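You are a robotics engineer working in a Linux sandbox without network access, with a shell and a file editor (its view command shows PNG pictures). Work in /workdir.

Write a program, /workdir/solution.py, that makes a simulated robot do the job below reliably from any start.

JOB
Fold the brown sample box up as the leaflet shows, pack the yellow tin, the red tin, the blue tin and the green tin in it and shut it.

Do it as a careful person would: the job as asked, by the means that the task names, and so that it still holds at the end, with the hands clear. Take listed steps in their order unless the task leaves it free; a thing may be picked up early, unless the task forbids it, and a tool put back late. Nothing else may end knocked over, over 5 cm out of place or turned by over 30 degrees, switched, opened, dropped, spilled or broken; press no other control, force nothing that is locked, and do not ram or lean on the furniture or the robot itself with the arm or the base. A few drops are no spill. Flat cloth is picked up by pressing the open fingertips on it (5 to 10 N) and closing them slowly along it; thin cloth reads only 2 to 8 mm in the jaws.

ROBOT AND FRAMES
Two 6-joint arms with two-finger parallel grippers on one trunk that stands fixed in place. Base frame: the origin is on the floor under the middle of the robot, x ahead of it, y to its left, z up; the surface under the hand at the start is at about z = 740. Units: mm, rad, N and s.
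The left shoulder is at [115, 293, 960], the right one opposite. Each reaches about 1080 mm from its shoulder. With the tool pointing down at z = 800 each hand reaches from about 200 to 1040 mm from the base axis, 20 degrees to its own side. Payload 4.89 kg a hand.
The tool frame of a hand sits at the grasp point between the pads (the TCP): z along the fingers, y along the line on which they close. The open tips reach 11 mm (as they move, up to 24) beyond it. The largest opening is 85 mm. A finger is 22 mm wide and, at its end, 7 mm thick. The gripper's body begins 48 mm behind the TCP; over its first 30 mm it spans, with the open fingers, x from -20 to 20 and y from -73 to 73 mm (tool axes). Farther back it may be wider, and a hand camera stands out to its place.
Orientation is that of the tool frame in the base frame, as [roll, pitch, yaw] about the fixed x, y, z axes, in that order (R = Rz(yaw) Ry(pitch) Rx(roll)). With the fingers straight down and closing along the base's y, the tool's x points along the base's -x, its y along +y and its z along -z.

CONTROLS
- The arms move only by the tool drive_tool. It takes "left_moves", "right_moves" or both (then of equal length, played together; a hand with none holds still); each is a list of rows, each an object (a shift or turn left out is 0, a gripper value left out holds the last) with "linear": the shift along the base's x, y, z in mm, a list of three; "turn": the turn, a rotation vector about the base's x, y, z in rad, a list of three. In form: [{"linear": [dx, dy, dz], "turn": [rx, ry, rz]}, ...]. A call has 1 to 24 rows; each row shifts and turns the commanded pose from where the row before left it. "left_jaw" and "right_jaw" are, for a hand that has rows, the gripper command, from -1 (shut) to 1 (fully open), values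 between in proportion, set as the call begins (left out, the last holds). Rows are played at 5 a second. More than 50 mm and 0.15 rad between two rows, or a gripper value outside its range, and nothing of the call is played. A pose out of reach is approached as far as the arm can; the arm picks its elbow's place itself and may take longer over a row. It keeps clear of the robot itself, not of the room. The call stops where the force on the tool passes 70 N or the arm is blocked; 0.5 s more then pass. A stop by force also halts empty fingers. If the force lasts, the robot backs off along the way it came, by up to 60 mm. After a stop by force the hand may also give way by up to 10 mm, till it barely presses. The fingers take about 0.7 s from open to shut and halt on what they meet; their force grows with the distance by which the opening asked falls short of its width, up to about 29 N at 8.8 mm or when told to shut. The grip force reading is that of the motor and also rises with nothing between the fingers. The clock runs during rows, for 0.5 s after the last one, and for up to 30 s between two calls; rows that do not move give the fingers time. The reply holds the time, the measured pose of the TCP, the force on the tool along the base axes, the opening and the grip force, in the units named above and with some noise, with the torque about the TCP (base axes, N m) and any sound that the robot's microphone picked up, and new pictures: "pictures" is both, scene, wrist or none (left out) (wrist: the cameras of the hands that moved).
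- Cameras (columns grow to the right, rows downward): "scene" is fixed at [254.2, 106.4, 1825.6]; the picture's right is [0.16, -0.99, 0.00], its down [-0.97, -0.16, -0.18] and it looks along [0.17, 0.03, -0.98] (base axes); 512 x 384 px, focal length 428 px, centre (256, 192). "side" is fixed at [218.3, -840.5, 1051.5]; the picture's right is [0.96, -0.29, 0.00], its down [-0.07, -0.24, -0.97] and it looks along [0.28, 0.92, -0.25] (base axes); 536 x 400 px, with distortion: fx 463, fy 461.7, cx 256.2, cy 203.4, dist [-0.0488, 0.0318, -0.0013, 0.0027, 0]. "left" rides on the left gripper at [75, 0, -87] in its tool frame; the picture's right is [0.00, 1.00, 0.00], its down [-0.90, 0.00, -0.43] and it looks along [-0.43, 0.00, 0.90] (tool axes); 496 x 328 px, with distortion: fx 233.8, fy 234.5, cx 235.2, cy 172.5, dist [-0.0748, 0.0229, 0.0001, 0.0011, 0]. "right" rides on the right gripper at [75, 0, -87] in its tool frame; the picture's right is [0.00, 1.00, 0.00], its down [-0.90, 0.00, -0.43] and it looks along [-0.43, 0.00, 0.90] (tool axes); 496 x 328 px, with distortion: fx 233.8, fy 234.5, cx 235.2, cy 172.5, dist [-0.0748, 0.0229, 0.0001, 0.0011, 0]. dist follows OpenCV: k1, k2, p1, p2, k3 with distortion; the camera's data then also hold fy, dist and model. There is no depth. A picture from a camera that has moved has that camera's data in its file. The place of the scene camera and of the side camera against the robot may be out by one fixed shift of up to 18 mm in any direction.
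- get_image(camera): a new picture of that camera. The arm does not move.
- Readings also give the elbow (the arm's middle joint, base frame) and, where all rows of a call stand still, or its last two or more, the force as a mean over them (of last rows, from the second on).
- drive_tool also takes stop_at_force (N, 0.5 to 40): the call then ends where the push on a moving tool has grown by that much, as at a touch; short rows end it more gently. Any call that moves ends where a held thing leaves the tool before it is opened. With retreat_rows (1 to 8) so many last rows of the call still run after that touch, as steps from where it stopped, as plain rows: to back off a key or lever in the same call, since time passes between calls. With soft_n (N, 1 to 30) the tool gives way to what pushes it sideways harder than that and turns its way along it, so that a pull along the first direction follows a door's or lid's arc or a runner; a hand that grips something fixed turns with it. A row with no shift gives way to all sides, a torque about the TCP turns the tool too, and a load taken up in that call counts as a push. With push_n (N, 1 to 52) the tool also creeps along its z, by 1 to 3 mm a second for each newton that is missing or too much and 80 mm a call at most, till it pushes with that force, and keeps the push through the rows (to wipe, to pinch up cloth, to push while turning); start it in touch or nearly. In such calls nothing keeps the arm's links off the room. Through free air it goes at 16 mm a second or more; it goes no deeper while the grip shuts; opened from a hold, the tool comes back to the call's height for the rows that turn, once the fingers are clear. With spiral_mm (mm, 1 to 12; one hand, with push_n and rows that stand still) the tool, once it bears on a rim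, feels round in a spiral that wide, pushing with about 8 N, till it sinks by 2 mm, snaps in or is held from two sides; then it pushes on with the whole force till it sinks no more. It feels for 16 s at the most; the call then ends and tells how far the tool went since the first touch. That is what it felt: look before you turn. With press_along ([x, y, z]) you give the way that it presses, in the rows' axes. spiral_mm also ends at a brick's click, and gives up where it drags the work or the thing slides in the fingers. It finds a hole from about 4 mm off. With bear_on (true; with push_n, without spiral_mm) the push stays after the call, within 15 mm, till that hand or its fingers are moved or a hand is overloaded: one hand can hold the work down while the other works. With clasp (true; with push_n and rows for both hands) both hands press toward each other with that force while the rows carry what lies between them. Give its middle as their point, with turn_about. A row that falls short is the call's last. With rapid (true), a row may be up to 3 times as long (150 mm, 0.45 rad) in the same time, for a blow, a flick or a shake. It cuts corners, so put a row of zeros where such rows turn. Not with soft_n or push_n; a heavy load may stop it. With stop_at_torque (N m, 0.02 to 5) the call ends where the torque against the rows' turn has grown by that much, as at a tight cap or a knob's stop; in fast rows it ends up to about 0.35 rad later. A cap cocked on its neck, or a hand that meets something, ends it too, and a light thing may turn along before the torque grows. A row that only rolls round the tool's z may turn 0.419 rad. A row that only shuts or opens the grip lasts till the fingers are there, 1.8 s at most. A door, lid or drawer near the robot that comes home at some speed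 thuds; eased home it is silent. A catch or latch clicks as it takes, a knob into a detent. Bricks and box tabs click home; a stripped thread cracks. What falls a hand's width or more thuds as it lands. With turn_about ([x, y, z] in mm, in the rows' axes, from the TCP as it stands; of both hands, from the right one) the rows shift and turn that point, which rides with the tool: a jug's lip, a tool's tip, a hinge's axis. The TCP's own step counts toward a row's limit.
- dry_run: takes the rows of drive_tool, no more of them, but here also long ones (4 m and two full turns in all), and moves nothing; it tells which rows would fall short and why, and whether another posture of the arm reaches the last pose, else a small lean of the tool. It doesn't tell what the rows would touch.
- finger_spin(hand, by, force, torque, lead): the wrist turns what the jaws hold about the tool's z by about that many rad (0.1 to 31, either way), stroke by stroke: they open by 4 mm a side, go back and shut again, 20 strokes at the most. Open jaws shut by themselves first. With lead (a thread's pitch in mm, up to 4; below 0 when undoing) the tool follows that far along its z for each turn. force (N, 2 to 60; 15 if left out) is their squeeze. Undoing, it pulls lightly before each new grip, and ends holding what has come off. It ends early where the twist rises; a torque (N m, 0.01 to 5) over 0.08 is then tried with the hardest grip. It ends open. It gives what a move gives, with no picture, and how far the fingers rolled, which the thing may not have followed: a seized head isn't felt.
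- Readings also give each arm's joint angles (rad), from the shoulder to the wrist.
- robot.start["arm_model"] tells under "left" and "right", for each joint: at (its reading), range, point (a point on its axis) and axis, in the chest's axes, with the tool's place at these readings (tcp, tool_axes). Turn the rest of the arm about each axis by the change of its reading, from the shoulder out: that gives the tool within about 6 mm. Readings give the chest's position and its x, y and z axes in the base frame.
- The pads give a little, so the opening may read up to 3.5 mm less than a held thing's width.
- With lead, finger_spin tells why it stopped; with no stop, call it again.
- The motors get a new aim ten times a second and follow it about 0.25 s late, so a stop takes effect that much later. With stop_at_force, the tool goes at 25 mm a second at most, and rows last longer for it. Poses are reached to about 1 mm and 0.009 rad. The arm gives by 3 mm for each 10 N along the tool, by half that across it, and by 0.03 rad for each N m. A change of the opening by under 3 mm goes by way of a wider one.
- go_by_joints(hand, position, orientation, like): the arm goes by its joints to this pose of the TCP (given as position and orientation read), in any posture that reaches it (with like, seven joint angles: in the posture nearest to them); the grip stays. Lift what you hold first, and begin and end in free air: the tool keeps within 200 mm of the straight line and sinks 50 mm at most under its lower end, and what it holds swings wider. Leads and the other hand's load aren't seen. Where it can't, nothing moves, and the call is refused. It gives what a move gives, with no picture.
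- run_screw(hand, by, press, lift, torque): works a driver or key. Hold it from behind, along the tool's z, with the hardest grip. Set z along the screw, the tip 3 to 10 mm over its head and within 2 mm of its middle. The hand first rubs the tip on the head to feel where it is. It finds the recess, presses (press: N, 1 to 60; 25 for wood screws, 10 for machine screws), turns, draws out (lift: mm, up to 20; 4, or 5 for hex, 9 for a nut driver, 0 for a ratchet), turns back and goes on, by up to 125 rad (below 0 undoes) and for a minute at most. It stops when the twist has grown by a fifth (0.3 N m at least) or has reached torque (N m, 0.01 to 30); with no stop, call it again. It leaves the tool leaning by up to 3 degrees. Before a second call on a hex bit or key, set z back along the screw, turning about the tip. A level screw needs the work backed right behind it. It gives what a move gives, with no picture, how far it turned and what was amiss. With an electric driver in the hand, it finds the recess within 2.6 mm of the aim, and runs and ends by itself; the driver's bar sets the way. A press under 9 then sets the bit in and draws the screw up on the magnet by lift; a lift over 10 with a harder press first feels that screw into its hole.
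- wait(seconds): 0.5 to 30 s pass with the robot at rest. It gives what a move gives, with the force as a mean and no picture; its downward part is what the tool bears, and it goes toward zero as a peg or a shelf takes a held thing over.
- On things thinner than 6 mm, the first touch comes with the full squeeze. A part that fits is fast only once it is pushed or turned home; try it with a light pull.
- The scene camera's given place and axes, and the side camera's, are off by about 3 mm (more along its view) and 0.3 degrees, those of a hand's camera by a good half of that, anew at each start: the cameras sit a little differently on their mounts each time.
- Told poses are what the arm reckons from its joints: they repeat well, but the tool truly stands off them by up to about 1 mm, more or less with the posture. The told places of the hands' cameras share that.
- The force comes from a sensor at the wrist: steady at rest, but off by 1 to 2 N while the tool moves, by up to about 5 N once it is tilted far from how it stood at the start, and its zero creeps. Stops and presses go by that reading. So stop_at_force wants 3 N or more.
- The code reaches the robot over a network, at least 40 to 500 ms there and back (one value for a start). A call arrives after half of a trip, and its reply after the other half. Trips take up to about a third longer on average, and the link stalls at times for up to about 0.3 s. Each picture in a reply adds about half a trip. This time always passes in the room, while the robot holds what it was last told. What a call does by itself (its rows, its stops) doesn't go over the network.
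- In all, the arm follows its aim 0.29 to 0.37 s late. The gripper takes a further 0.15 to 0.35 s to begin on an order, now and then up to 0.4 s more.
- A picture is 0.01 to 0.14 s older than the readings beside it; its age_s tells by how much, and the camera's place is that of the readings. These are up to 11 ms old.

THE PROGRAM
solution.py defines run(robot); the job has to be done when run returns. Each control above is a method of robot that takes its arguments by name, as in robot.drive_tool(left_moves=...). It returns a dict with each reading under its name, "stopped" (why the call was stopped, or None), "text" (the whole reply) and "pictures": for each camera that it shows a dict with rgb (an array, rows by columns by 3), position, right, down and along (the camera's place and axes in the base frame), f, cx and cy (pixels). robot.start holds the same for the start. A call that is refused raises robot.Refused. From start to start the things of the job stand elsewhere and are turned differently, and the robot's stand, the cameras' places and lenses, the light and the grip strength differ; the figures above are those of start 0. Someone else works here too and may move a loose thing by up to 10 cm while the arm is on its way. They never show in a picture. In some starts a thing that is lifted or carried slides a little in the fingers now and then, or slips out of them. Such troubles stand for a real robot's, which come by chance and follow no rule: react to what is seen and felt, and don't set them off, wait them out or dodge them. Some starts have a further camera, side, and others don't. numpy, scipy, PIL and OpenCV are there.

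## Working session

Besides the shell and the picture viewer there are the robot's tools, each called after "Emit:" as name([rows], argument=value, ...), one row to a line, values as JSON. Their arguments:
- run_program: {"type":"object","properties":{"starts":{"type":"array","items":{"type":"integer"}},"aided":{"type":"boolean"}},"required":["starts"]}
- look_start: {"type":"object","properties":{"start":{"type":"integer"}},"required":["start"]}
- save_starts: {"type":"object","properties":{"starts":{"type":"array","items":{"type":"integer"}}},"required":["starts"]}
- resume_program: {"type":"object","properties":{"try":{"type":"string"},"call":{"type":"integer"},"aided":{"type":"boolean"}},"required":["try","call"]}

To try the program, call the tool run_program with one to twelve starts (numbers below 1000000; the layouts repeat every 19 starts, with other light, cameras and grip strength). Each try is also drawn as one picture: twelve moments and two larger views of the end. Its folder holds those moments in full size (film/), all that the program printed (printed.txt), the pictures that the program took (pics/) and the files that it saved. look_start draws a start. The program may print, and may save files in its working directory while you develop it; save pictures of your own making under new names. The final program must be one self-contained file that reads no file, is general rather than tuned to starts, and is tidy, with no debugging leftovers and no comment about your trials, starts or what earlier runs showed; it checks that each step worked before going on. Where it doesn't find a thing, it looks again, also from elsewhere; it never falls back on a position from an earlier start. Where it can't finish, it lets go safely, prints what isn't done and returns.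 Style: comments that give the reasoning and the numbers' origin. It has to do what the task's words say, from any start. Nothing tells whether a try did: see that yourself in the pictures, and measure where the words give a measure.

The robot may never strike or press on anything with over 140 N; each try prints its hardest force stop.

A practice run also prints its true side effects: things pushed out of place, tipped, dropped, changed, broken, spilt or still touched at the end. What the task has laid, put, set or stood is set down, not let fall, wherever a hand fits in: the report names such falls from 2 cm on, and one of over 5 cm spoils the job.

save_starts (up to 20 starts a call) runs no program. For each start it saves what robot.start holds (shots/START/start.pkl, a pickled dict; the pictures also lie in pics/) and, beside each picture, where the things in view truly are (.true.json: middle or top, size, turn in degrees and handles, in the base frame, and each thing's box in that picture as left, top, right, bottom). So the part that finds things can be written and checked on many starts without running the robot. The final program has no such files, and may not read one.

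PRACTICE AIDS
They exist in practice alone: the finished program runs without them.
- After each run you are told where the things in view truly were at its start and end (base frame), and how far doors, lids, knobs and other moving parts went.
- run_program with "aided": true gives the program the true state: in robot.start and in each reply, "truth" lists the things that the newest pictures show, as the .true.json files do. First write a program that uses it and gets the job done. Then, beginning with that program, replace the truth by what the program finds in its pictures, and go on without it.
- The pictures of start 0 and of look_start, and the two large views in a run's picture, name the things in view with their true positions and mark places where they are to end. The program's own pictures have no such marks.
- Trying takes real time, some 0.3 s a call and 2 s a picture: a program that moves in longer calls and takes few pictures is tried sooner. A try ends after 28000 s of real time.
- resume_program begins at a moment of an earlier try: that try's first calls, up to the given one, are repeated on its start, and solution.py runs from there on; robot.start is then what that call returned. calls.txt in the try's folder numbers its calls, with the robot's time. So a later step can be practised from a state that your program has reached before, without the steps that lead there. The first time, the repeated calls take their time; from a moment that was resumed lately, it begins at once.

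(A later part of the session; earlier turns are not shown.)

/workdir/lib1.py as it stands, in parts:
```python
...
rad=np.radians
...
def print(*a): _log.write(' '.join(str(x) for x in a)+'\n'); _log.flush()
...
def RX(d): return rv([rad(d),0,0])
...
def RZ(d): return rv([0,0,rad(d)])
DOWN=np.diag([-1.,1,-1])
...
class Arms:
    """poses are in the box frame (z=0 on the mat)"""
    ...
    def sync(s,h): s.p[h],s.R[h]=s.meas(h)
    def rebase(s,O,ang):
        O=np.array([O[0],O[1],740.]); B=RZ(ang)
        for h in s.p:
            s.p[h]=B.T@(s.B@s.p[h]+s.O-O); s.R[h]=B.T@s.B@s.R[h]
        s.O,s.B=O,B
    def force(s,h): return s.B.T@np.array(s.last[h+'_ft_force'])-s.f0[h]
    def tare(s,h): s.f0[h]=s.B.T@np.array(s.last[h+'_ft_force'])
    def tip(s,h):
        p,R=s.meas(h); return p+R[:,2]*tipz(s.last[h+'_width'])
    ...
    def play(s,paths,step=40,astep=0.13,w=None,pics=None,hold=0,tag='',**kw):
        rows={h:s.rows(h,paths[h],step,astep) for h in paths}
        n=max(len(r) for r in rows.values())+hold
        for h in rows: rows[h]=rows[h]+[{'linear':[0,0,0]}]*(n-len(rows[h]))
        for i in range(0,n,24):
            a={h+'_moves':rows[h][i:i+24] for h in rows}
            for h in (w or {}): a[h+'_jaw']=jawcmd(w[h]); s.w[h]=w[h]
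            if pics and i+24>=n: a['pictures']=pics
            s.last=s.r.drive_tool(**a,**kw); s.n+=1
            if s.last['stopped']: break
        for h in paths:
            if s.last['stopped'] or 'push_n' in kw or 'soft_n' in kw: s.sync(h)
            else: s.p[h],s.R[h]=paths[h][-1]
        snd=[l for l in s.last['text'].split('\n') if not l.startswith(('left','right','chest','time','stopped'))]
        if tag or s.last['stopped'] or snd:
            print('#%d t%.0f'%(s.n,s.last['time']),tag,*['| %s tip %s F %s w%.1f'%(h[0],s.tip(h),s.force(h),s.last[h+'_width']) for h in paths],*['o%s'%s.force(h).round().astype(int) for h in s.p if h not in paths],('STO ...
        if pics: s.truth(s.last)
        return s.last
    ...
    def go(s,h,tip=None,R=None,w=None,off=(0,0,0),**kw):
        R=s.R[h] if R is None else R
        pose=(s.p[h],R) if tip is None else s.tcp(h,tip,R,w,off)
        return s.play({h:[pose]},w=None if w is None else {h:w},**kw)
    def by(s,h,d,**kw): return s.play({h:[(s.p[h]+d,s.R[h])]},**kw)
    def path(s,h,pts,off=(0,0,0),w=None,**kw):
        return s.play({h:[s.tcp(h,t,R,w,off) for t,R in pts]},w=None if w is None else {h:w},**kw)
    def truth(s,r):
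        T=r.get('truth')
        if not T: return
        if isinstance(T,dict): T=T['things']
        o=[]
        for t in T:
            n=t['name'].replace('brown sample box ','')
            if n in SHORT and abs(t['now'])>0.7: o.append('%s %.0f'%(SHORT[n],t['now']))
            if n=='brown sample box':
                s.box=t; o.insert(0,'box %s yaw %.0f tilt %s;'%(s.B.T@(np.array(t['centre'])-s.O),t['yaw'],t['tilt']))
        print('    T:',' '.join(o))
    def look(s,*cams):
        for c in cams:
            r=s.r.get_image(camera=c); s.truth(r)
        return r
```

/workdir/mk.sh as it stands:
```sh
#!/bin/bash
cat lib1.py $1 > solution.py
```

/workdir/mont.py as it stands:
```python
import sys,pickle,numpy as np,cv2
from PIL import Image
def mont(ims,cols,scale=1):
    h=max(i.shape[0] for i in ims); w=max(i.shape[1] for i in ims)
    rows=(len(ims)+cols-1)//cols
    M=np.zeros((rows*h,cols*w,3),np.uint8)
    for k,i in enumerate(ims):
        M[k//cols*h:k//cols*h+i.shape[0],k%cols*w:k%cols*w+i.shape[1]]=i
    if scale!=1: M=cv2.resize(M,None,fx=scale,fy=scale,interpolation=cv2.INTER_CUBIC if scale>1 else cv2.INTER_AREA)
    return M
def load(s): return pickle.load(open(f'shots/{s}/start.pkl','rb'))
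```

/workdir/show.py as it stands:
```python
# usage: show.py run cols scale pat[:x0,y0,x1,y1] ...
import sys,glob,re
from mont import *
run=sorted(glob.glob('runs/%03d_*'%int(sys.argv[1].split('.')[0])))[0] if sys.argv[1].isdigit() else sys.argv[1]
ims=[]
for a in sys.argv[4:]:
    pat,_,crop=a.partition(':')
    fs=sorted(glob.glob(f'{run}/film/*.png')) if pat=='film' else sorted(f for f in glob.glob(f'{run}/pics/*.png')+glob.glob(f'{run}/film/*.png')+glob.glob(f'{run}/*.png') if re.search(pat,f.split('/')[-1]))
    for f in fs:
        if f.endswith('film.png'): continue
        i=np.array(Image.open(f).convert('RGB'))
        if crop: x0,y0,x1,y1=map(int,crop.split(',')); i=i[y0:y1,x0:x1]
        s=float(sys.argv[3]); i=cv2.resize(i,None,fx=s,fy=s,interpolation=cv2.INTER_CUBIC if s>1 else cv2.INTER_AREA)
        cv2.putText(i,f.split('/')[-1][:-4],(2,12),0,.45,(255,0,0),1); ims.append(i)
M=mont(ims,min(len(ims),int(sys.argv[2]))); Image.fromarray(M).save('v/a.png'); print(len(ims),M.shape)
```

```bash
cd /workdir; cat > e1.py <<'E'
def run(robot):
    A=Arms(robot,(468.3,-99.6),-7.3)
    Rh=RX(45)@RZ(90)@DOWN
    A.go('right',[0,-60,150],Rh,w=30)
    A.go('right',[0,-45,18],Rh,hold=2); A.tare('right')
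    A.by('right',[0,0,-20],stop_at_force=4)
    A.by('right',[0,0,0],hold=4,push_n=30,bear_on=True,press_along=[0,0,-1])
    A.go('left',[150,60,200],DOWN,w=0)
    for name,Rl,hw,w in (('outer',RZ(-90)@DOWN,6.5,0),('narrow',DOWN,11,0),('narrow2',DOWN,11,30)):
        A.go('left',[144+hw,15,30],Rl,w=w)
        A.go('left',[144+hw,15,5],Rl,hold=2); A.tare('left')
        A.by('left',[0,0,-20],stop_at_force=3,tag=name)
        z=A.tip('left')[2]
        def P(u,zz): return ([86.5+hw+u,15,z+zz],Rl)
        for pre,st in ((3,1),(3,4),(5,2)):
            A.path('left',[P(52,3),P(52,-1),P(48-pre,-1)],step=3,hold=2,tag='in %s %s'%(pre,st))
            A.path('left',[P((48-pre)*np.cos(rad(a))+1.3*np.sin(rad(a)),47*np.sin(rad(a))) for a in range(0,21,5)],step=st,hold=2,tag='up')
            A.path('left',[P(55,16)],step=5); A.look('side')
            A.path('left',[P(55,30),P(30,30),P(30,2)],step=10,hold=1)
            A.path('left',[P(30,10),P(52,10)],step=10)
    A.path('left',[P(52,3),P(52,-1),P(44,-1)],step=3,hold=2,tag='in')
    A.path('left',[P(44*np.cos(rad(a))+1.3*np.sin(rad(a)),47*np.sin(rad(a))) for a in range(0,16,5)],step=1.5,hold=2,tag='up')
    A.path('left',[P(52,12),P(52,2),P(45,2)],step=4,hold=1); A.look('side')
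    A.path('left',[P(45*np.cos(rad(a)),47*np.sin(rad(a))-10) for a in range(20,51,10)]+[P(20,30)],step=4,tag='60',hold=2); A.look('side')
    def Q(a,r=33): return P(r*np.cos(rad(a))+1.3*np.sin(rad(a)),r*np.sin(rad(a))-1.3*np.cos(rad(a))+1.3)
    A.path('left',[P(50,30)],step=10,tag='back',hold=2); A.look('side')
    for m in (90,110,125,140,155):
        A.path('left',[Q(a) for a in list(range(90,m,10))+[m]],step=10,tag='to %d'%m,hold=3); A.look('side')
        A.path('left',[Q(a) for a in range(m-10,89,-10)]+[P(45,31)],step=10,hold=2); A.look('side')
    robot.wait(seconds=25); A.look('side')
E
./mk.sh e1.py
```

```text
(no output)
```

Emit:
run_program(starts=[0], aided=true)

```text
start 0: the program ran to its end; ended at 214 s after 98 calls; force stops 0; side effects: sample box is still touched; picture: runs/008_start0/film.png
truly, at the start (base frame, mm): brown sample box middle [468.0, -100.0, 741.0], turned 173.0 degrees; yellow tin middle [343.0, 262.0, 754.0], turned -122.0 degrees; brown sample box inside top [468.0, -101.0, 743.0], turned 173.0 degrees; red tin middle [413.0, 264.0, 754.0], turned -108.0 degrees; blue tin middle [478.0, 234.0, 754.0], turned -94.0 degrees; green tin middle [548.0, 235.0, 754.0], turned -80.0 degrees; brown sample box left front ear middle [590.0, -19.0, 741.0], turned to -0.0 degrees (shut 90.0, open 0.0); brown sample box front wall middle [480.0, -7.0, 741.0], turned to -0.0 degrees (shut 90.0, open 0.0); brown sample box wall top middle [483.0, 20.0, 741.0], turned to -0.0 degrees (shut 90.0, open 0.0); brown sample box left side middle [578.0, -113.0, 741.0], turned to 0.0 degrees (shut 90.0, open 0.0); brown sample box inner wall middle [487.0, 47.0, 741.0], turned to 0.0 degrees (shut 90.0, open 0.0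); sample box leaflet middle [805.0, -105.0, 873.0], turned -83.0 degrees; brown sample box left back ear middle [566.0, -205.0, 741.0], turned to 0.0 degrees (shut 90.0, open 0.0); brown sample box right front ear middle [370.0, 9.0, 741.0], turned to -0.0 degrees (shut 90.0, open 0.0); brown sample box back wall middle [457.0, -192.0, 741.0], turned to -0.0 degrees (shut 90.0, open 0.0); brown sample box right side middle [358.0, -86.0, 741.0], turned to 0.0 degrees (shut 90.0, open 0.0)
truly, at the end (base frame, mm): brown sample box middle [468.0, -100.0, 741.0], turned 173.0 degrees; yellow tin middle [343.0, 262.0, 754.0], turned -122.0 degrees; brown sample box inside top [468.0, -101.0, 743.0], turned 173.0 degrees; red tin middle [413.0, 264.0, 754.0], turned -108.0 degrees; blue tin middle [478.0, 234.0, 754.0], turned -94.0 degrees; green tin middle [548.0, 235.0, 754.0], turned -80.0 degrees; brown sample box back wall middle [457.0, -192.0, 741.0], turned to 0.2 degrees (shut 90.0, open 0.0); brown sample box left side middle [575.0, -112.0, 753.0], turned to 28.7 degrees (shut 90.0, open 0.0); brown sample box left front ear middle [586.0, -18.0, 753.0], turned to -0.0 degrees (shut 90.0, open 0.0); brown sample box left back ear middle [564.0, -204.0, 753.0], turned to 0.2 degrees (shut 90.0, open 0.0); brown sample box right back ear middle [348.0, -179.0, 742.0], turned to 0.3 degrees (shut 90.0, open 0.0); brown sample box lid middle [447.0, -280.0, 742.0], turned to -0.2 degrees (shut 90.0, open 0.0); brown sample box right side middle [358.0, -87.0, 742.0], turned to 0.2 degrees (shut 90.0, open 0.0); brown sample box front wall middle [479.0, -7.0, 742.0], turned to -0.0 degrees (shut 90.0, open 0.0); brown sample box left lid wing middle [546.0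, -294.0, 742.0], turned to -0.0 degrees (shut 90.0, open 0.0); brown sample box right lid wing middle [348.0, -271.0, 742.0], turned to -0.0 degrees (shut 90.0, open 0.0)
truly, parts that move: brown sample box left front ear turns from 90 (shut) to 0 (open) degrees: -0 at the start, -0 to -0 on the way, -0 at the end; brown sample box front wall turns from 90 (shut) to 0 (open) degrees: -0 at the start, -0 to -0 on the way, -0 at the end; brown sample box wall top turns from 90 (shut) to 0 (open) degrees: -0 at the start, -0 to -0 on the way, -0 at the end; brown sample box left side turns from 90 (shut) to 0 (open) degrees: 0 at the start, 0 to 60.8 on the way, 28.7 at the end; brown sample box inner wall turns from 90 (shut) to 0 (open) degrees: 0 at the start, 0 to 0 on the way, -0 at the end; brown sample box left back ear turns from 90 (shut) to 0 (open) degrees: 0 at the start, 0 to 0.3 on the way, 0.2 at the end; brown sample box right front ear turns from 90 (shut) to 0 (open) degrees: -0 at the start, -0 to -0 on the way, -0 at the end; brown sample box back wall turns from 90 (shut) to 0 (open) degrees: -0 at the start, -0 to 0.2 on the way, 0.2 at the end
```

```bash
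/workdir/lg
```

```text
runs/008_start0
#3 t7 | r tip [0.3 -45.3 10.8] F [0.6 0.9 1.9] w30.4 o[0 0 0] STOP row 1 (right hand): changed by as muc 
#8 t20 outer | l tip [150.1 15.4 1.1] F [0. -0.1 0.6] w0.0 o[-3 1 29] STOP row 1 (left hand): changed by as much 
#9 t22 in 3 1 | l tip [140.7 15.3 0.8] F [6.3 1.4 1.2] w0.0 o[-3 1 29] 
#10 t28 up | l tip [136.6 13.9 16.9] F [0.6 0.7 -0.3] w0.0 o[-3 1 29] 
 T: box [-0.2 -0.4 1.] yaw 173 tilt 0;
#14 t36 in 3 4 | l tip [140.8 15.3 0.8] F [5. 1.2 1.7] w0.0 o[-2 0 29] 
#15 t39 up | l tip [136.6 15.1 17.] F [-0.2 1. 0.2] w0.0 o[-2 1 28] 
 T: box [-0.2 -0.4 1.] yaw 173 tilt 0;
#19 t48 in 5 2 | l tip [140.4 15.4 1.1] F [7.6 0.3 0.7] w0.0 o[-3 1 28] 
#20 t51 up | l tip [135. 15.3 17.4] F [0.3 0.2 0.2] w0.0 o[-3 1 29] 
 T: box [-0.2 -0.4 1.] yaw 173 tilt 0;
#26 t63 narrow | l tip [156.5 15. 1.1] F [-0.4 -1. -0.3] w0.0 o[-2 1 28] STOP row 1 (left hand): changed by as much 
#27 t66 in 3 1 | l tip [146.2 15.9 0.9] F [7.3 -0.4 0.4] w0.0 o[-3 1 28] 
#28 t71 up | l tip [143.4 15.8 15.9] F [5.8 -0.2 -3.1] w0.0 o[-3 1 28] 
 T: box [-0.2 -0.4 1.] yaw 173 tilt 0; Ls 3
#32 t79 in 3 4 | l tip [146. 15.4 0.8] F [6.1 0.9 0.9] w0.0 o[-3 1 28] 
#33 t82 up | l tip [143.3 15.5 16.3] F [5.7 -0.1 -3.] w0.0 o[-3 0 29] 
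 T: box [-0.2 -0.4 1.] yaw 173 tilt 0; Ls 5
#37 t90 in 5 2 | l tip [145.8 15.8 1.4] F [10.9 -0.4 0.1] w0.0 o[-3 1 29] 
#38 t94 up | l tip [141.8 16.3 16.9] F [7.2 -0.7 -2.2] w0.0 o[-3 0 29] 
 T: box [-0.4 0.6 1.] yaw 173 tilt 0; Ls 7
#44 t104 narrow2 | l tip [155.8 15.4 1.] F [0.5 0.2 0.1] w30.1 o[-3 0 28] STOP row 1 (left hand): changed by as much 
#45 t107 in 3 1 | l tip [145.4 15.5 0.9] F [5.1 1.8 1.6] w30.1 o[-3 0 29] 
#46 t112 up | l tip [142.1 15.5 15.9] F [4.2 -0.4 -2.8] w30.1 o[-3 1 29] 
 T: box [-0.2 -0.4 1.] yaw 173 tilt 0; Ls 8
#50 t120 in 3 4 | l tip [145.3 15.3 1.] F [3.7 -0.1 1.7] w30.1 o[-2 1 29] 
#51 t123 up | l tip [142.6 15.2 16.2] F [3.8 0.3 -2.3] w30.1 o[-2 0 29] 
 T: box [-0.2 -0.4 1.] yaw 173 tilt 0; Ls 8
#55 t132 in 5 2 | l tip [145.2 15.8 1.3] F [9.6 -0.2 1.] w30.1 o[-3 1 29] 
#56 t136 up | l tip [141.4 15.8 16.5] F [6.3 -0.7 -1.9] w30.1 o[-3 1 29] 
 T: box [-0.2 -0.4 1.] yaw 173 tilt 0; Ls 8
#60 t144 in | l tip [145.2 15.4 1.] F [5.8 0.1 1.2] w30.1 o[-3 1 28] 
#61 t147 up | l tip [143.1 15.3 13.3] F [3.1 -0.8 -1.8] w30.1 o[-2 0 28] 
 T: box [-0.2 -0.4 1.] yaw 173 tilt 0; Ls 9
#63 t154 60 | l tip [121.7 15. 33.8] F [7.2 -0.2 3.4] w30.1 o[-3 1 28] 
 T: box [-0.4 0.6 1.] yaw 173 tilt 0; Ls 61
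#64 t156 back | l tip [149.1 15.5 31.7] F [0.4 0.8 0.1] w30.1 o[-3 1 28] 
 T: box [-0.4 0.6 1.] yaw 173 tilt 0; Ls 29
#65 t158 to 90 | l tip [100.4 14.5 36.1] F [0.9 -0.6 -0.2] w30.1 o[-3 1 28] 
 T: box [-0.4 0.6 1.] yaw 173 tilt 0; Ls 29
 T: box [-0.4 0.6 1.] yaw 173 tilt 0; Ls 29
#67 t164 to 110 | l tip [88.9 14.7 34.2] F [0.3 -0.7 0.4] w30.1 o[-3 1 28] 
 T: box [-0.4 0.6 1.] yaw 173 tilt 0; Ls 29
 T: box [-0.4 0.6 1.] yaw 173 tilt 0; Ls 29
#69 t170 to 125 | l tip [80.9 14.2 30.4] F [1.6 -0.3 0.3] w30.1 o[-2 0 28] 
 T: box [-0.4 0.6 1.] yaw 173 tilt 0; Ls 29
 T: box [-0.4 0.6 1.] yaw 173 tilt 0; Ls 29
#71 t176 to 140 | l tip [74.3 14.7 25.3] F [0.4 -0. -0.3] w30.1 o[-2 0 28] 
 T: box [-0.2 -0.4 1.] yaw 173 tilt 0; Ls 29
 T: box [-0.2 -0.4 1.] yaw 173 tilt 0; Ls 29
#73 t184 to 155 | l tip [69.2 14.6 18.] F [1.2 -1.2 0.7] w30.1 o[-2 0 28] 
 T: box [-0.2 -0.4 1.] yaw 173 tilt 0; Ls 29
 T: box [-0.2 -0.4 1.] yaw 173 tilt 0; Ls 29
 T: box [-0.2 -0.4 1.] yaw 173 tilt 0; Ls 29
```

```bash
cd /workdir
python3 - <<'E'
s=open('/workdir/lib1.py').read()
s=s.replace("s.box=t; o.insert(0,'box %s yaw %.0f tilt %s;'%(s.B.T@(np.array(t['centre'])-s.O),t['yaw'],t['tilt']))","""s.box=t; d=s.B.T@(np.array(t['centre'])-s.O); da=(t['yaw']+180-np.degrees(np.arctan2(s.B[1,0],s.B[0,0]))+180)%360-180
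                if np.linalg.norm(d-[0,0,1])>1.4 or abs(da)>1 or t['tilt']: o.insert(0,'box %s dyaw %.0f tilt %s;'%(d,da,t['tilt']))""")
s=s.replace("if tag or s.last['stopped'] or snd:","if tag or (s.last['stopped'] and 'stop_at_force' not in kw) or snd:")
open('/workdir/lib1.py','w').write(s)
E
cat > e1.py <<'E'
def run(robot):
    t0=time.time()
    A=Arms(robot,(468.3,-99.6),-7.3)
    Rh=RX(45)@RZ(90)@DOWN
    A.go('right',[0,-60,150],Rh,w=0)
    A.go('right',[-10,-45,18],Rh,hold=2); A.tare('right')
    A.by('right',[0,0,-20],stop_at_force=4)
    A.by('right',[0,0,0],hold=4,push_n=30,bear_on=True,press_along=[0,0,-1])
    Rl=DOWN; hw=11
    A.go('left',[150,60,200],DOWN,w=30)
    A.go('left',[144+hw,15,5],Rl,hold=2); A.tare('left')
    A.by('left',[0,0,-20],stop_at_force=3)
    z=A.tip('left')[2]
    def P(u,zz): return ([86.5+hw+u,15,z+zz],Rl)
    A.path('left',[P(52,-1),P(44,-1)],step=3,hold=2,tag='in')
    A.path('left',[P(44*np.cos(rad(a))+1.3*np.sin(rad(a)),47*np.sin(rad(a))) for a in range(0,41,5)]+[P(26,32),P(20,32)],step=4,hold=2,tag='up')
    def Q(a,r=33): return P(r*np.cos(rad(a))+1.3*np.sin(rad(a)),r*np.sin(rad(a))-1.3*np.cos(rad(a))+1.3)
    for m,wait in ((90,0),(90,0),(90,25),(120,0),(140,0),(160,0),(175,0),(175,20)):
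        A.path('left',[Q(a) for a in list(range(90,m,10))+[m]],step=10,tag='to %d'%m,hold=3); A.look('side')
        if wait: robot.wait(seconds=wait)
        A.path('left',[Q(a) for a in range(m-10,89,-10)]+[P(45,25)],step=10,hold=2); A.look('side')
    robot.wait(seconds=25); A.look('side')
    print(time.time()-t0)
E
./mk.sh e1.py
```

```text
(no output)
```

Emit:
run_program(starts=[0], aided=true)

```text
start 0: the program ran to its end; ended at 144 s after 45 calls; force stops 0; side effects: sample box is still touched; picture: runs/009_start0/film.png
truly, at the start (base frame, mm): brown sample box middle [468.0, -100.0, 741.0], turned 173.0 degrees; yellow tin middle [343.0, 262.0, 754.0], turned -122.0 degrees; brown sample box inside top [468.0, -101.0, 743.0], turned 173.0 degrees; red tin middle [413.0, 264.0, 754.0], turned -108.0 degrees; blue tin middle [478.0, 234.0, 754.0], turned -94.0 degrees; green tin middle [548.0, 235.0, 754.0], turned -80.0 degrees; brown sample box left front ear middle [590.0, -19.0, 741.0], turned to -0.0 degrees (shut 90.0, open 0.0); brown sample box front wall middle [480.0, -7.0, 741.0], turned to -0.0 degrees (shut 90.0, open 0.0); brown sample box wall top middle [483.0, 20.0, 741.0], turned to -0.0 degrees (shut 90.0, open 0.0); brown sample box left side middle [578.0, -113.0, 741.0], turned to 0.0 degrees (shut 90.0, open 0.0); brown sample box inner wall middle [487.0, 47.0, 741.0], turned to 0.0 degrees (shut 90.0, open 0.0); sample box leaflet middle [805.0, -105.0, 873.0], turned -83.0 degrees; brown sample box left back ear middle [566.0, -205.0, 741.0], turned to 0.0 degrees (shut 90.0, open 0.0); brown sample box right front ear middle [370.0, 9.0, 741.0], turned to -0.0 degrees (shut 90.0, open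 0.0); brown sample box back wall middle [457.0, -192.0, 741.0], turned to -0.0 degrees (shut 90.0, open 0.0); brown sample box right side middle [358.0, -86.0, 741.0], turned to 0.0 degrees (shut 90.0, open 0.0)
truly, at the end (base frame, mm): brown sample box middle [468.0, -100.0, 741.0], turned 173.0 degrees; yellow tin middle [343.0, 262.0, 754.0], turned -122.0 degrees; brown sample box inside top [468.0, -101.0, 743.0], turned 173.0 degrees; red tin middle [413.0, 264.0, 754.0], turned -108.0 degrees; blue tin middle [478.0, 234.0, 754.0], turned -94.0 degrees; green tin middle [548.0, 235.0, 754.0], turned -80.0 degrees; brown sample box back wall middle [457.0, -192.0, 741.0], turned to 0.2 degrees (shut 90.0, open 0.0); brown sample box left side middle [552.0, -110.0, 765.0], turned to 96.0 degrees (shut 90.0, open 0.0); brown sample box left front ear middle [582.0, -26.0, 768.0], turned to -44.3 degrees (shut 90.0, open 0.0); brown sample box right back ear middle [348.0, -179.0, 742.0], turned to 0.2 degrees (shut 90.0, open 0.0); brown sample box left back ear middle [560.0, -196.0, 767.0], turned to -44.3 degrees (shut 90.0, open 0.0); brown sample box right side middle [358.0, -87.0, 742.0], turned to 0.2 degrees (shut 90.0, open 0.0); brown sample box lid middle [447.0, -280.0, 742.0], turned to -0.2 degrees (shut 90.0, open 0.0); brown sample box right lid wing middle [347.0, -271.0, 742.0], turned to -0.0 degrees (shut 90.0, open 0.0); brown sample box front wall middle [479.0, -7.0, 742.0], turned to -0.0 degrees (shut 90.0, open 0.0); brown sample box left lid wing middle [546.0, -294.0, 742.0], turned to -0.0 degrees (shut 90.0, open 0.0)
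truly, parts that move: brown sample box left front ear turns from 90 (shut) to 0 (open) degrees: -0 at the start, -77.5 to -0 on the way, -44.3 at the end; brown sample box front wall turns from 90 (shut) to 0 (open) degrees: -0 at the start, -0 to -0 on the way, -0 at the end; brown sample box wall top turns from 90 (shut) to 0 (open) degrees: -0 at the start, -0 to -0 on the way, -0 at the end; brown sample box left side turns from 90 (shut) to 0 (open) degrees: 0 at the start, 0 to 160.5 on the way, 96 at the end; brown sample box inner wall turns from 90 (shut) to 0 (open) degrees: 0 at the start, 0 to 0 on the way, -0 at the end; brown sample box left back ear turns from 90 (shut) to 0 (open) degrees: 0 at the start, -77.4 to 0.1 on the way, -44.3 at the end; brown sample box right front ear turns from 90 (shut) to 0 (open) degrees: -0 at the start, -0 to -0 on the way, -0 at the end; brown sample box back wall turns from 90 (shut) to 0 (open) degrees: -0 at the start, -0 to 0.2 on the way, 0.2 at the end
```

```bash
/workdir/lg
```

```text
runs/009_start0
#8 t18 in | l tip [146.1 15.7 0.9] F [10.6 0.7 1.7] w30.1 o[-4 1 30] 
#9 t23 up | l tip [119.7 15.1 34.4] F [4.4 -0.2 2.7] w29.4 o[-4 1 30] 
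#10 t25 to 90 | l tip [99.7 15.1 35.4] F [2.7 0.2 0.1] w29.4 o[-4 0 30] 
 T: Ls 89
 T: Ls 45
#12 t30 to 90 | l tip [99.4 15.2 34.6] F [3.5 0.3 -1.3] w29.4 o[-4 0 30] 
 T: Ls 90
 T: Ls 48
#14 t34 to 90 | l tip [99.6 14.9 35.4] F [2.2 -1.5 -0.7] w30.1 o[-4 0 30] 
 T: Ls 90
 T: Ls 52
#16 t66 to 120 | l tip [83.6 14.7 31.4] F [3.9 -1.8 0.] w29.4 o[-3 0 29] 
 T: Ls 119
 T: Ls 62
#18 t72 to 140 | l tip [75.5 15. 25.9] F [6. -1.8 1.7] w29.4 o[-3 0 29] 
 T: Ls 136 Lfe -2 Lbe -2
 T: Ls 72 Lfe -1 Lbe -1
#20 t79 to 160 | l tip [71.5 14.9 21.9] F [8.6 0.5 12.9] w30.1 o[-3 0 29] 
 T: Ls 146 Lfe -24 Lbe -24
 T: Ls 80 Lfe -9 Lbe -9
#22 t87 to 175 | l tip [68.3 14.6 16.1] F [6.9 -0. 16.1] w30.7 o[-2 0 29] 
 T: Ls 159 Lfe -70 Lbe -70
#23 t89 | l tip [72.6 14.7 24.] F [0.6 -0.6 1.2] w29.4 o[-3 0 30] STOP row 5 (left hand): the held thing left the tool; the comman 
 T: Ls 142 Lfe -34 Lbe -34
#24 t93 to 175 | l tip [66.6 14.6 14.4] F [3.5 1.1 17.7] w30.7 o[-2 1 29] 
 T: Ls 160 Lfe -76 Lbe -76
 T: Ls 96 Lfe -44 Lbe -44
 T: Ls 96 Lfe -44 Lbe -44
215.11461901664734
```

```bash
cd /workdir
cat > st.py <<'E'
F,B='left','right'
ALONG_Y=DOWN                 # closing line along box Y, camera to -X
def hold(A,h,x,y,R,w=0,n=30,z=18):
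    A.go(h,[x,y,z+60],R,w=w)
    A.go(h,[x,y,z],R,hold=2,step=25); A.tare(h)
    A.by(h,[0,0,-20],stop_at_force=4)
    A.by(h,[0,0,0],hold=3,push_n=n,bear_on=True,press_along=[0,0,-1])
def fold_flap(A,h,hinge,out,L,R,top,w=30,r=33,dwell=10,pre=4,tag=''):
    """hinge: xy point on the crease, out: unit xy outward"""
    hinge=np.array([*hinge,0.]); out=np.array([*out,0.]); hw=11
    z=0.9
    def P(u,zz): return (hinge+out*(hw+u)+[0,0,z+zz],R)
    A.path(h,[P(L+8,70)],w=w); A.path(h,[P(L+8,5)],step=25,hold=2); A.tare(h)
    A.by(h,[0,0,-12],stop_at_force=3); z=A.tip(h)[2]
    A.path(h,[P(L+4,-1),P(L-pre,-1)],step=3,hold=2,tag=tag+' in')
    def Q(a): return P(r*np.cos(rad(a))+1.3*np.sin(rad(a)),r*np.sin(rad(a))-1.3*np.cos(rad(a))+1.3)
    pts=[P((L-pre)*np.cos(rad(a))+1.3*np.sin(rad(a)),(L-1)*np.sin(rad(a))) for a in range(0,41,5)]+[P(.54*L,.67*L),P(.42*L,.67*L)]
    A.path(h,pts,step=5,tag=tag+' up')
    A.path(h,[Q(a) for a in list(range(90,top,10))+[top]],step=10,hold=dwell,tag=tag+' over')
    A.path(h,[Q(a) for a in range(top-10,99,-10)]+[P(5,L+20)],step=12)
def ear(A,h,sx,sy,R,end=8,dwell=8):
    z=24; w=52
    def P(xi,yr,zz=z): return ([sx*(xi+w/2),sy*(yr+11),zz],R)   # xi inner face of inner finger, yr its trailing edge
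    A.path(h,[P(122,86,80)],w=w); A.path(h,[P(122,86)],step=25)
    A.path(h,[P(60,86),P(60,32)],step=10,hold=1,tag='ear swept')
    A.go(h,[sx*87,sy*43,z],R,w=end,hold=dwell,tag='ear squeezed',pics='wrist')
    A.path(h,[P(60,32)],w=w,hold=4)
    A.path(h,[P(60,60),P(60,70,70)],step=15)
E
cat > e2.py <<'E'
def run(robot):
    t0=time.time()
    A=Arms(robot,(468.3,-99.6),-7.3)
    A.go(B,[0,0,60],DOWN,w=85); A.go(B,[0,0,8],DOWN,hold=2); A.tare(B)
    A.by(B,[0,0,-20],stop_at_force=4,tag='touch'); A.by(B,[0,0,-1.5],hold=2,tag='press')
    A.by(B,[30,0,0],step=8,hold=2,tag='drag'); A.look('side')
    A.by(B,[-30,0,0],step=8,hold=2,tag='drag'); A.look('side')
    A.go(B,None,RZ(20)@DOWN,astep=.06,hold=2,tag='turn'); A.look('side')
    A.go(B,None,DOWN,astep=.06,hold=2,tag='turn'); A.look('side')
    A.by(B,[0,-100,120]); A.look('side')
    A.rebase(A.box['centre'],A.box['yaw']+180)
    hold(A,F,0,45,RX(-45)@RZ(-90)@DOWN)
    for sx in (1,-1):
        fold_flap(A,B,(sx*86.5,-15),(sx,0),48,DOWN,145,tag='side'); A.look('side')
    Rh=RX(45)@RZ(90)@DOWN
    A.go(B,[0,-60,100],Rh,w=0)
    hold(A,B,0,-45,Rh)
    A.by(F,[0,40,100])
    for sx in (1,-1):
        ear(A,F,sx,1,RZ(-90)@DOWN); A.look('side')
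    A.go(F,[0,100,120],RZ(-90)@DOWN,pics='both',tag='end')
    print(time.time()-t0)
E
cat > mk.sh <<'E'
#!/bin/bash
cat lib1.py st.py $1 > solution.py
E
./mk.sh e2.py
```

```text
(no output)
```

Emit:
run_program(starts=[0], aided=true)

```text
start 0: the program ran to its end; ended at 101 s after 55 calls; force stops 0; side effects: sample box is still touched; picture: runs/010_start0/film.png
truly, at the start (base frame, mm): brown sample box middle [468.0, -100.0, 741.0], turned 173.0 degrees; yellow tin middle [343.0, 262.0, 754.0], turned -122.0 degrees; brown sample box inside top [468.0, -101.0, 743.0], turned 173.0 degrees; red tin middle [413.0, 264.0, 754.0], turned -108.0 degrees; blue tin middle [478.0, 234.0, 754.0], turned -94.0 degrees; green tin middle [548.0, 235.0, 754.0], turned -80.0 degrees; brown sample box left front ear middle [590.0, -19.0, 741.0], turned to -0.0 degrees (shut 90.0, open 0.0); brown sample box front wall middle [480.0, -7.0, 741.0], turned to -0.0 degrees (shut 90.0, open 0.0); brown sample box wall top middle [483.0, 20.0, 741.0], turned to -0.0 degrees (shut 90.0, open 0.0); brown sample box left side middle [578.0, -113.0, 741.0], turned to 0.0 degrees (shut 90.0, open 0.0); brown sample box inner wall middle [487.0, 47.0, 741.0], turned to 0.0 degrees (shut 90.0, open 0.0); sample box leaflet middle [805.0, -105.0, 873.0], turned -83.0 degrees; brown sample box left back ear middle [566.0, -205.0, 741.0], turned to 0.0 degrees (shut 90.0, open 0.0); brown sample box right front ear middle [370.0, 9.0, 741.0], turned to -0.0 degrees (shut 90.0, open 0.0); brown sample box back wall middle [457.0, -192.0, 741.0], turned to -0.0 degrees (shut 90.0, open 0.0); brown sample box right side middle [358.0, -86.0, 741.0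], turned to 0.0 degrees (shut 90.0, open 0.0)
truly, at the end (base frame, mm): brown sample box middle [472.0, -100.0, 741.0], turned 173.0 degrees; yellow tin middle [343.0, 262.0, 754.0], turned -122.0 degrees; brown sample box inside top [472.0, -102.0, 743.0], turned 173.0 degrees; red tin middle [413.0, 264.0, 754.0], turned -108.0 degrees; brown sample box back wall middle [461.0, -193.0, 741.0], turned to 0.2 degrees (shut 90.0, open 0.0); brown sample box left back ear middle [553.0, -203.0, 764.0], turned to -0.9 degrees (shut 90.0, open 0.0); brown sample box left side middle [564.0, -111.0, 765.0], turned to 75.2 degrees (shut 90.0, open 0.0); brown sample box right back ear middle [351.0, -179.0, 742.0], turned to 0.2 degrees (shut 90.0, open 0.0); brown sample box lid middle [451.0, -280.0, 742.0], turned to -0.1 degrees (shut 90.0, open 0.0); brown sample box left front ear middle [544.0, -44.0, 772.0], turned to 93.6 degrees (shut 90.0, open 0.0); brown sample box front wall middle [483.0, -7.0, 742.0], turned to 0.1 degrees (shut 90.0, open 0.0); brown sample box right side middle [362.0, -87.0, 742.0], turned to 0.1 degrees (shut 90.0, open 0.0); brown sample box wall top middle [486.0, 20.0, 742.0], turned to -0.0 degrees (shut 90.0, open 0.0); brown sample box inner wall middle [490.0, 47.0, 742.0], turned to -0.0 degrees (shut 90.0, open 0.0); brown sample box right lid wing middle [351.0, -271.0, 742.0], turned to 0.0 degrees (shut 90.0, open 0.0); brown sample box left lid wing middle [549.0, -295.0, 742.0], turned to 0.0 degrees (shut 90.0, open 0.0)
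truly, parts that move: brown sample box left front ear turns from 90 (shut) to 0 (open) degrees: -0 at the start, -9.2 to 172 on the way, 93.6 at the end; brown sample box front wall turns from 90 (shut) to 0 (open) degrees: -0 at the start, -0 to 0.1 on the way, 0.1 at the end; brown sample box wall top turns from 90 (shut) to 0 (open) degrees: -0 at the start, -0 to -0 on the way, -0 at the end; brown sample box left side turns from 90 (shut) to 0 (open) degrees: 0 at the start, 0 to 139 on the way, 75.2 at the end; brown sample box inner wall turns from 90 (shut) to 0 (open) degrees: 0 at the start, 0 to 0 on the way, -0 at the end; brown sample box left back ear turns from 90 (shut) to 0 (open) degrees: 0 at the start, -9.2 to 0.1 on the way, -0.9 at the end; brown sample box right front ear turns from 90 (shut) to 0 (open) degrees: -0 at the start, -0 to -0 on the way, 0 at the end; brown sample box back wall turns from 90 (shut) to 0 (open) degrees: -0 at the start, -0 to 0.2 on the way, 0.2 at the end
```

```bash
/workdir/lg; cd /workdir; python3 show.py 10 3 1.5 '0[2-9]._side:130,130,450,330' '0[1-9]._left'
```

```text
runs/010_start0
#3 t5 touch | r tip [-0.2 -0.1 3.4] F [-0.5 1.1 1.6] w85.1 o[0 0 0] STOP row 1 (right hand): changed by as muc 
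#4 t6 press | r tip [-0.2 -0. 3.3] F [-0.8 0.3 3.1] w85.1 o[0 0 0] 
#5 t8 drag | r tip [28.9 -0.8 3.6] F [-2.7 0.7 5.3] w85.8 o[0 0 0] 
 T: box [19.8 0.1 1.] dyaw 0 tilt 0;
#6 t10 drag | r tip [0. -0.3 3.5] F [1.8 -0.3 5.7] w85.8 o[0 0 0] 
 T: box [1.6 0.8 1.] dyaw 0 tilt 0;
#7 t13 turn | r tip [-0.5 0. 3.2] F [-0.5 0.2 5.8] w85.1 o[0 0 1] 
 T: box [1.6 0.8 1.] dyaw 0 tilt 0;
#8 t16 turn | r tip [0. -0.2 3.5] F [-0.8 1.6 5.2] w85.8 o[1 0 0] 
 T: box [1.6 0.8 1.] dyaw 0 tilt 0;
 T: box [1.6 0.8 2.] dyaw 0 tilt 0;
#17 t33 side in | r tip [145.4 -14.7 0.3] F [8.7 -0.8 1.9] w30.4 o[-5 0 31] 
#18 t36 side up | r tip [124.7 -15. 40.4] F [15.1 -1.1 15.3] w30.7 o[-5 0 30] 
#19 t40 side over | r tip [72.8 -14.5 24.9] F [4.3 -0.1 6.8] w30.4 o[-6 1 31] 
 T: Ls 77 Lfe -1 Lbe -1
#24 t50 side in | r tip [-144.5 -15.4 0.5] F [-9. 0.3 4.6] w30.1 o[-3 0 30] 
#25 t54 side up | r tip [-118. -15.5 32.5] F [-0.4 -0.1 0.5] w30.4 o[-2 0 30] 
#26 t58 side over | r tip [-71.6 -15.2 21.5] F [-0.4 -0.5 0.5] w30.4 o[-2 0 30] 
 T: box [1.1 -0.9 1.] dyaw 0 tilt 0; Lfe -1 Ls 77 Lbe -1
#36 t80 ear swept | l tip [85.7 42.8 12.5] F [-1.5 1.1 0.2] w52.5 o[-6 0 29] 
#37 t82 ear squeezed | l tip [86.8 42.1 13.3] F [-1.3 -0.5 1.] w7.7 o[-4 1 28] 
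 T: box [2.1 -0.7 1.] dyaw 0 tilt 0; Lfe 172 Ls 89 Lbe -1
 T: box [2.1 -0.7 1.] dyaw 0 tilt 0; Lfe 94 Ls 75 Lbe -1
#42 t93 ear swept | l tip [-86.2 43.2 12.5] F [-1.4 0.2 -0.1] w51.8 o[-4 1 28] 
#43 t96 ear squeezed | l tip [-86.8 43.4 12.6] F [-2. -0. -0.1] w7.7 o[-4 1 28] 
 T: box [2.1 -0.7 1.] dyaw 0 tilt 0; Lbe -1 Ls 75
 T: box [2.1 -0.7 1.] dyaw 0 tilt 0; Lbe -1 Ls 75
#46 t101 end | l tip [-0.5 100.1 108.7] F [-2.2 0.9 -0.1] w51.8 o[-4 0 29] 
 T: box [2.1 -0.7 1.] dyaw 0 tilt 0; Lbe -1 Ls 75 Lfe 94
169.4948251247406
7 (1476, 2232, 3)
```

```bash
cd /workdir
cat > e2.py <<'E'
def trial(A,h,hinge,out,L,R,pre,w,fine,tag,dz=-1):
    hinge=np.array([*hinge,0.]); out=np.array([*out,0.]); hw=11
    z=0.9
    def P(u,zz): return (hinge+out*(hw+u)+[0,0,z+zz],R)
    A.path(h,[P(L+8,50)],w=w); A.path(h,[P(L+6,4)],step=25,hold=2); A.tare(h)
    A.by(h,[0,0,-12],stop_at_force=3); z=A.tip(h)[2]
    def rep(t):
        f=A.force(h); p=A.tip(h)-hinge
        return '%s u%.1f z%.1f N%.1f Fz%.1f;'%(t,p@out-hw,p[2]-z,f@out,f[2])
    A.path(h,[P(L+3,dz),P(L-pre,dz)],step=3,hold=2); o=[rep('in')]
    for zz in fine:
        A.path(h,[P(np.sqrt((L-pre)**2-zz*zz),zz)],step=5,hold=2); o.append(rep(''))
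    print(tag,'pre',pre,'w',w,*o)
    A.path(h,[P(L+5,zz),P(L+5,50)],step=25)
def run(robot):
    t0=time.time()
    A=Arms(robot,(468.3,-99.6),-7.3)
    hold(A,F,0,45,RX(-45)@RZ(-90)@DOWN)
    A.go(B,[-150,-15,100],DOWN,w=30)
    fine=(0,1,2,4,6,9,12,16)
    trial(A,B,(-86.5,-15),(-1,0),48,DOWN,4,30,fine,'Rs')
    trial(A,B,(86.5,-15),(1,0),48,DOWN,2,30,fine,'Ls')
    A.go(B,[150,-260,100],DOWN,w=30)
    A.by(F,[0,0,100]); A.sync(F)
    hold(A,F,0,-135,RX(-35)@RZ(-90)@DOWN)
    trial(A,B,(82,-195),(1,0),39.5,DOWN,4,0,fine,'Lw')
    trial(A,B,(-82,-195),(-1,0),39.5,DOWN,3,0,(8,14),'Rw')
    A.go(B,[0,-300,100],RZ(90)@DOWN,w=30)
    trial(A,B,(0,-245),(0,-1),40,RZ(90)@DOWN,4,60,fine,'Fl')
    A.look('side')
    print(time.time()-t0)
E
./mk.sh e2.py
```

```text
(no output)
```

Emit:
run_program(starts=[0], aided=true)

```text
start 0: the program ran to its end; ended at 111 s after 72 calls; force stops 3, the hardest at 70 N; side effects: none; picture: runs/011_start0/film.png
truly, at the start (base frame, mm): brown sample box middle [468.0, -100.0, 741.0], turned 173.0 degrees; yellow tin middle [343.0, 262.0, 754.0], turned -122.0 degrees; brown sample box inside top [468.0, -101.0, 743.0], turned 173.0 degrees; red tin middle [413.0, 264.0, 754.0], turned -108.0 degrees; blue tin middle [478.0, 234.0, 754.0], turned -94.0 degrees; green tin middle [548.0, 235.0, 754.0], turned -80.0 degrees; brown sample box left front ear middle [590.0, -19.0, 741.0], turned to -0.0 degrees (shut 90.0, open 0.0); brown sample box front wall middle [480.0, -7.0, 741.0], turned to -0.0 degrees (shut 90.0, open 0.0); brown sample box wall top middle [483.0, 20.0, 741.0], turned to -0.0 degrees (shut 90.0, open 0.0); brown sample box left side middle [578.0, -113.0, 741.0], turned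 to 0.0 degrees (shut 90.0, open 0.0); brown sample box inner wall middle [487.0, 47.0, 741.0], turned to 0.0 degrees (shut 90.0, open 0.0); sample box leaflet middle [805.0, -105.0, 873.0], turned -83.0 degrees; brown sample box left back ear middle [566.0, -205.0, 741.0], turned to 0.0 degrees (shut 90.0, open 0.0); brown sample box right front ear middle [370.0, 9.0, 741.0], turned to -0.0 degrees (shut 90.0, open 0.0); brown sample box back wall middle [457.0, -192.0, 741.0], turned to -0.0 degrees (shut 90.0, open 0.0); brown sample box right side middle [358.0, -86.0, 741.0], turned to 0.0 degrees (shut 90.0, open 0.0)
truly, at the end (base frame, mm): brown sample box middle [477.0, -96.0, 742.0], turned 173.0 degrees; yellow tin middle [343.0, 262.0, 754.0], turned -122.0 degrees; red tin middle [413.0, 264.0, 754.0], turned -108.0 degrees; blue tin middle [478.0, 234.0, 754.0], turned -94.0 degrees; green tin middle [548.0, 235.0, 754.0], turned -80.0 degrees; brown sample box back wall middle [466.0, -189.0, 742.0], turned to -0.0 degrees (shut 90.0, open 0.0); brown sample box lid middle [455.0, -276.0, 741.0], turned to 0.0 degrees (shut 90.0, open 0.0); brown sample box lid flap middle [445.0, -359.0, 741.0], turned to 0.0 degrees (shut 90.0, open 0.0); brown sample box right back ear middle [356.0, -175.0, 742.0], turned to 0.0 degrees (shut 90.0, open 0.0); brown sample box right lid wing middle [356.0, -267.0, 742.0], turned to 0.4 degrees (shut 90.0, open 0.0); brown sample box left lid wing middle [554.0, -291.0, 744.0], turned to 7.3 degrees (shut 90.0, open 0.0); brown sample box left back ear middle [576.0, -202.0, 743.0], turned to 0.0 degrees (shut 90.0, open 0.0); brown sample box right side middle [367.0, -83.0, 742.0], turned to 0.2 degrees (shut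 90.0, open 0.0); brown sample box left side middle [587.0, -110.0, 743.0], turned to 3.1 degrees (shut 90.0, open 0.0); brown sample box front wall middle [489.0, -4.0, 742.0], turned to 0.0 degrees (shut 90.0, open 0.0); brown sample box right front ear middle [379.0, 12.0, 742.0], turned to 0.0 degrees (shut 90.0, open 0.0)
truly, parts that move: brown sample box left front ear turns from 90 (shut) to 0 (open) degrees: -0 at the start, -0 to -0 on the way, 0 at the end; brown sample box front wall turns from 90 (shut) to 0 (open) degrees: -0 at the start, -0 to 0.1 on the way, 0 at the end; brown sample box wall top turns from 90 (shut) to 0 (open) degrees: -0 at the start, -0 to -0 on the way, -0 at the end; brown sample box left side turns from 90 (shut) to 0 (open) degrees: 0 at the start, 0 to 18.1 on the way, 3.1 at the end; brown sample box inner wall turns from 90 (shut) to 0 (open) degrees: 0 at the start, 0 to 0 on the way, -0 at the end; brown sample box left back ear turns from 90 (shut) to 0 (open) degrees: 0 at the start, 0 to 0 on the way, 0 at the end; brown sample box right front ear turns from 90 (shut) to 0 (open) degrees: -0 at the start, -0 to -0 on the way, 0 at the end; brown sample box back wall turns from 90 (shut) to 0 (open) degrees: -0 at the start, -0.2 to -0 on the way, -0 at the end
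```

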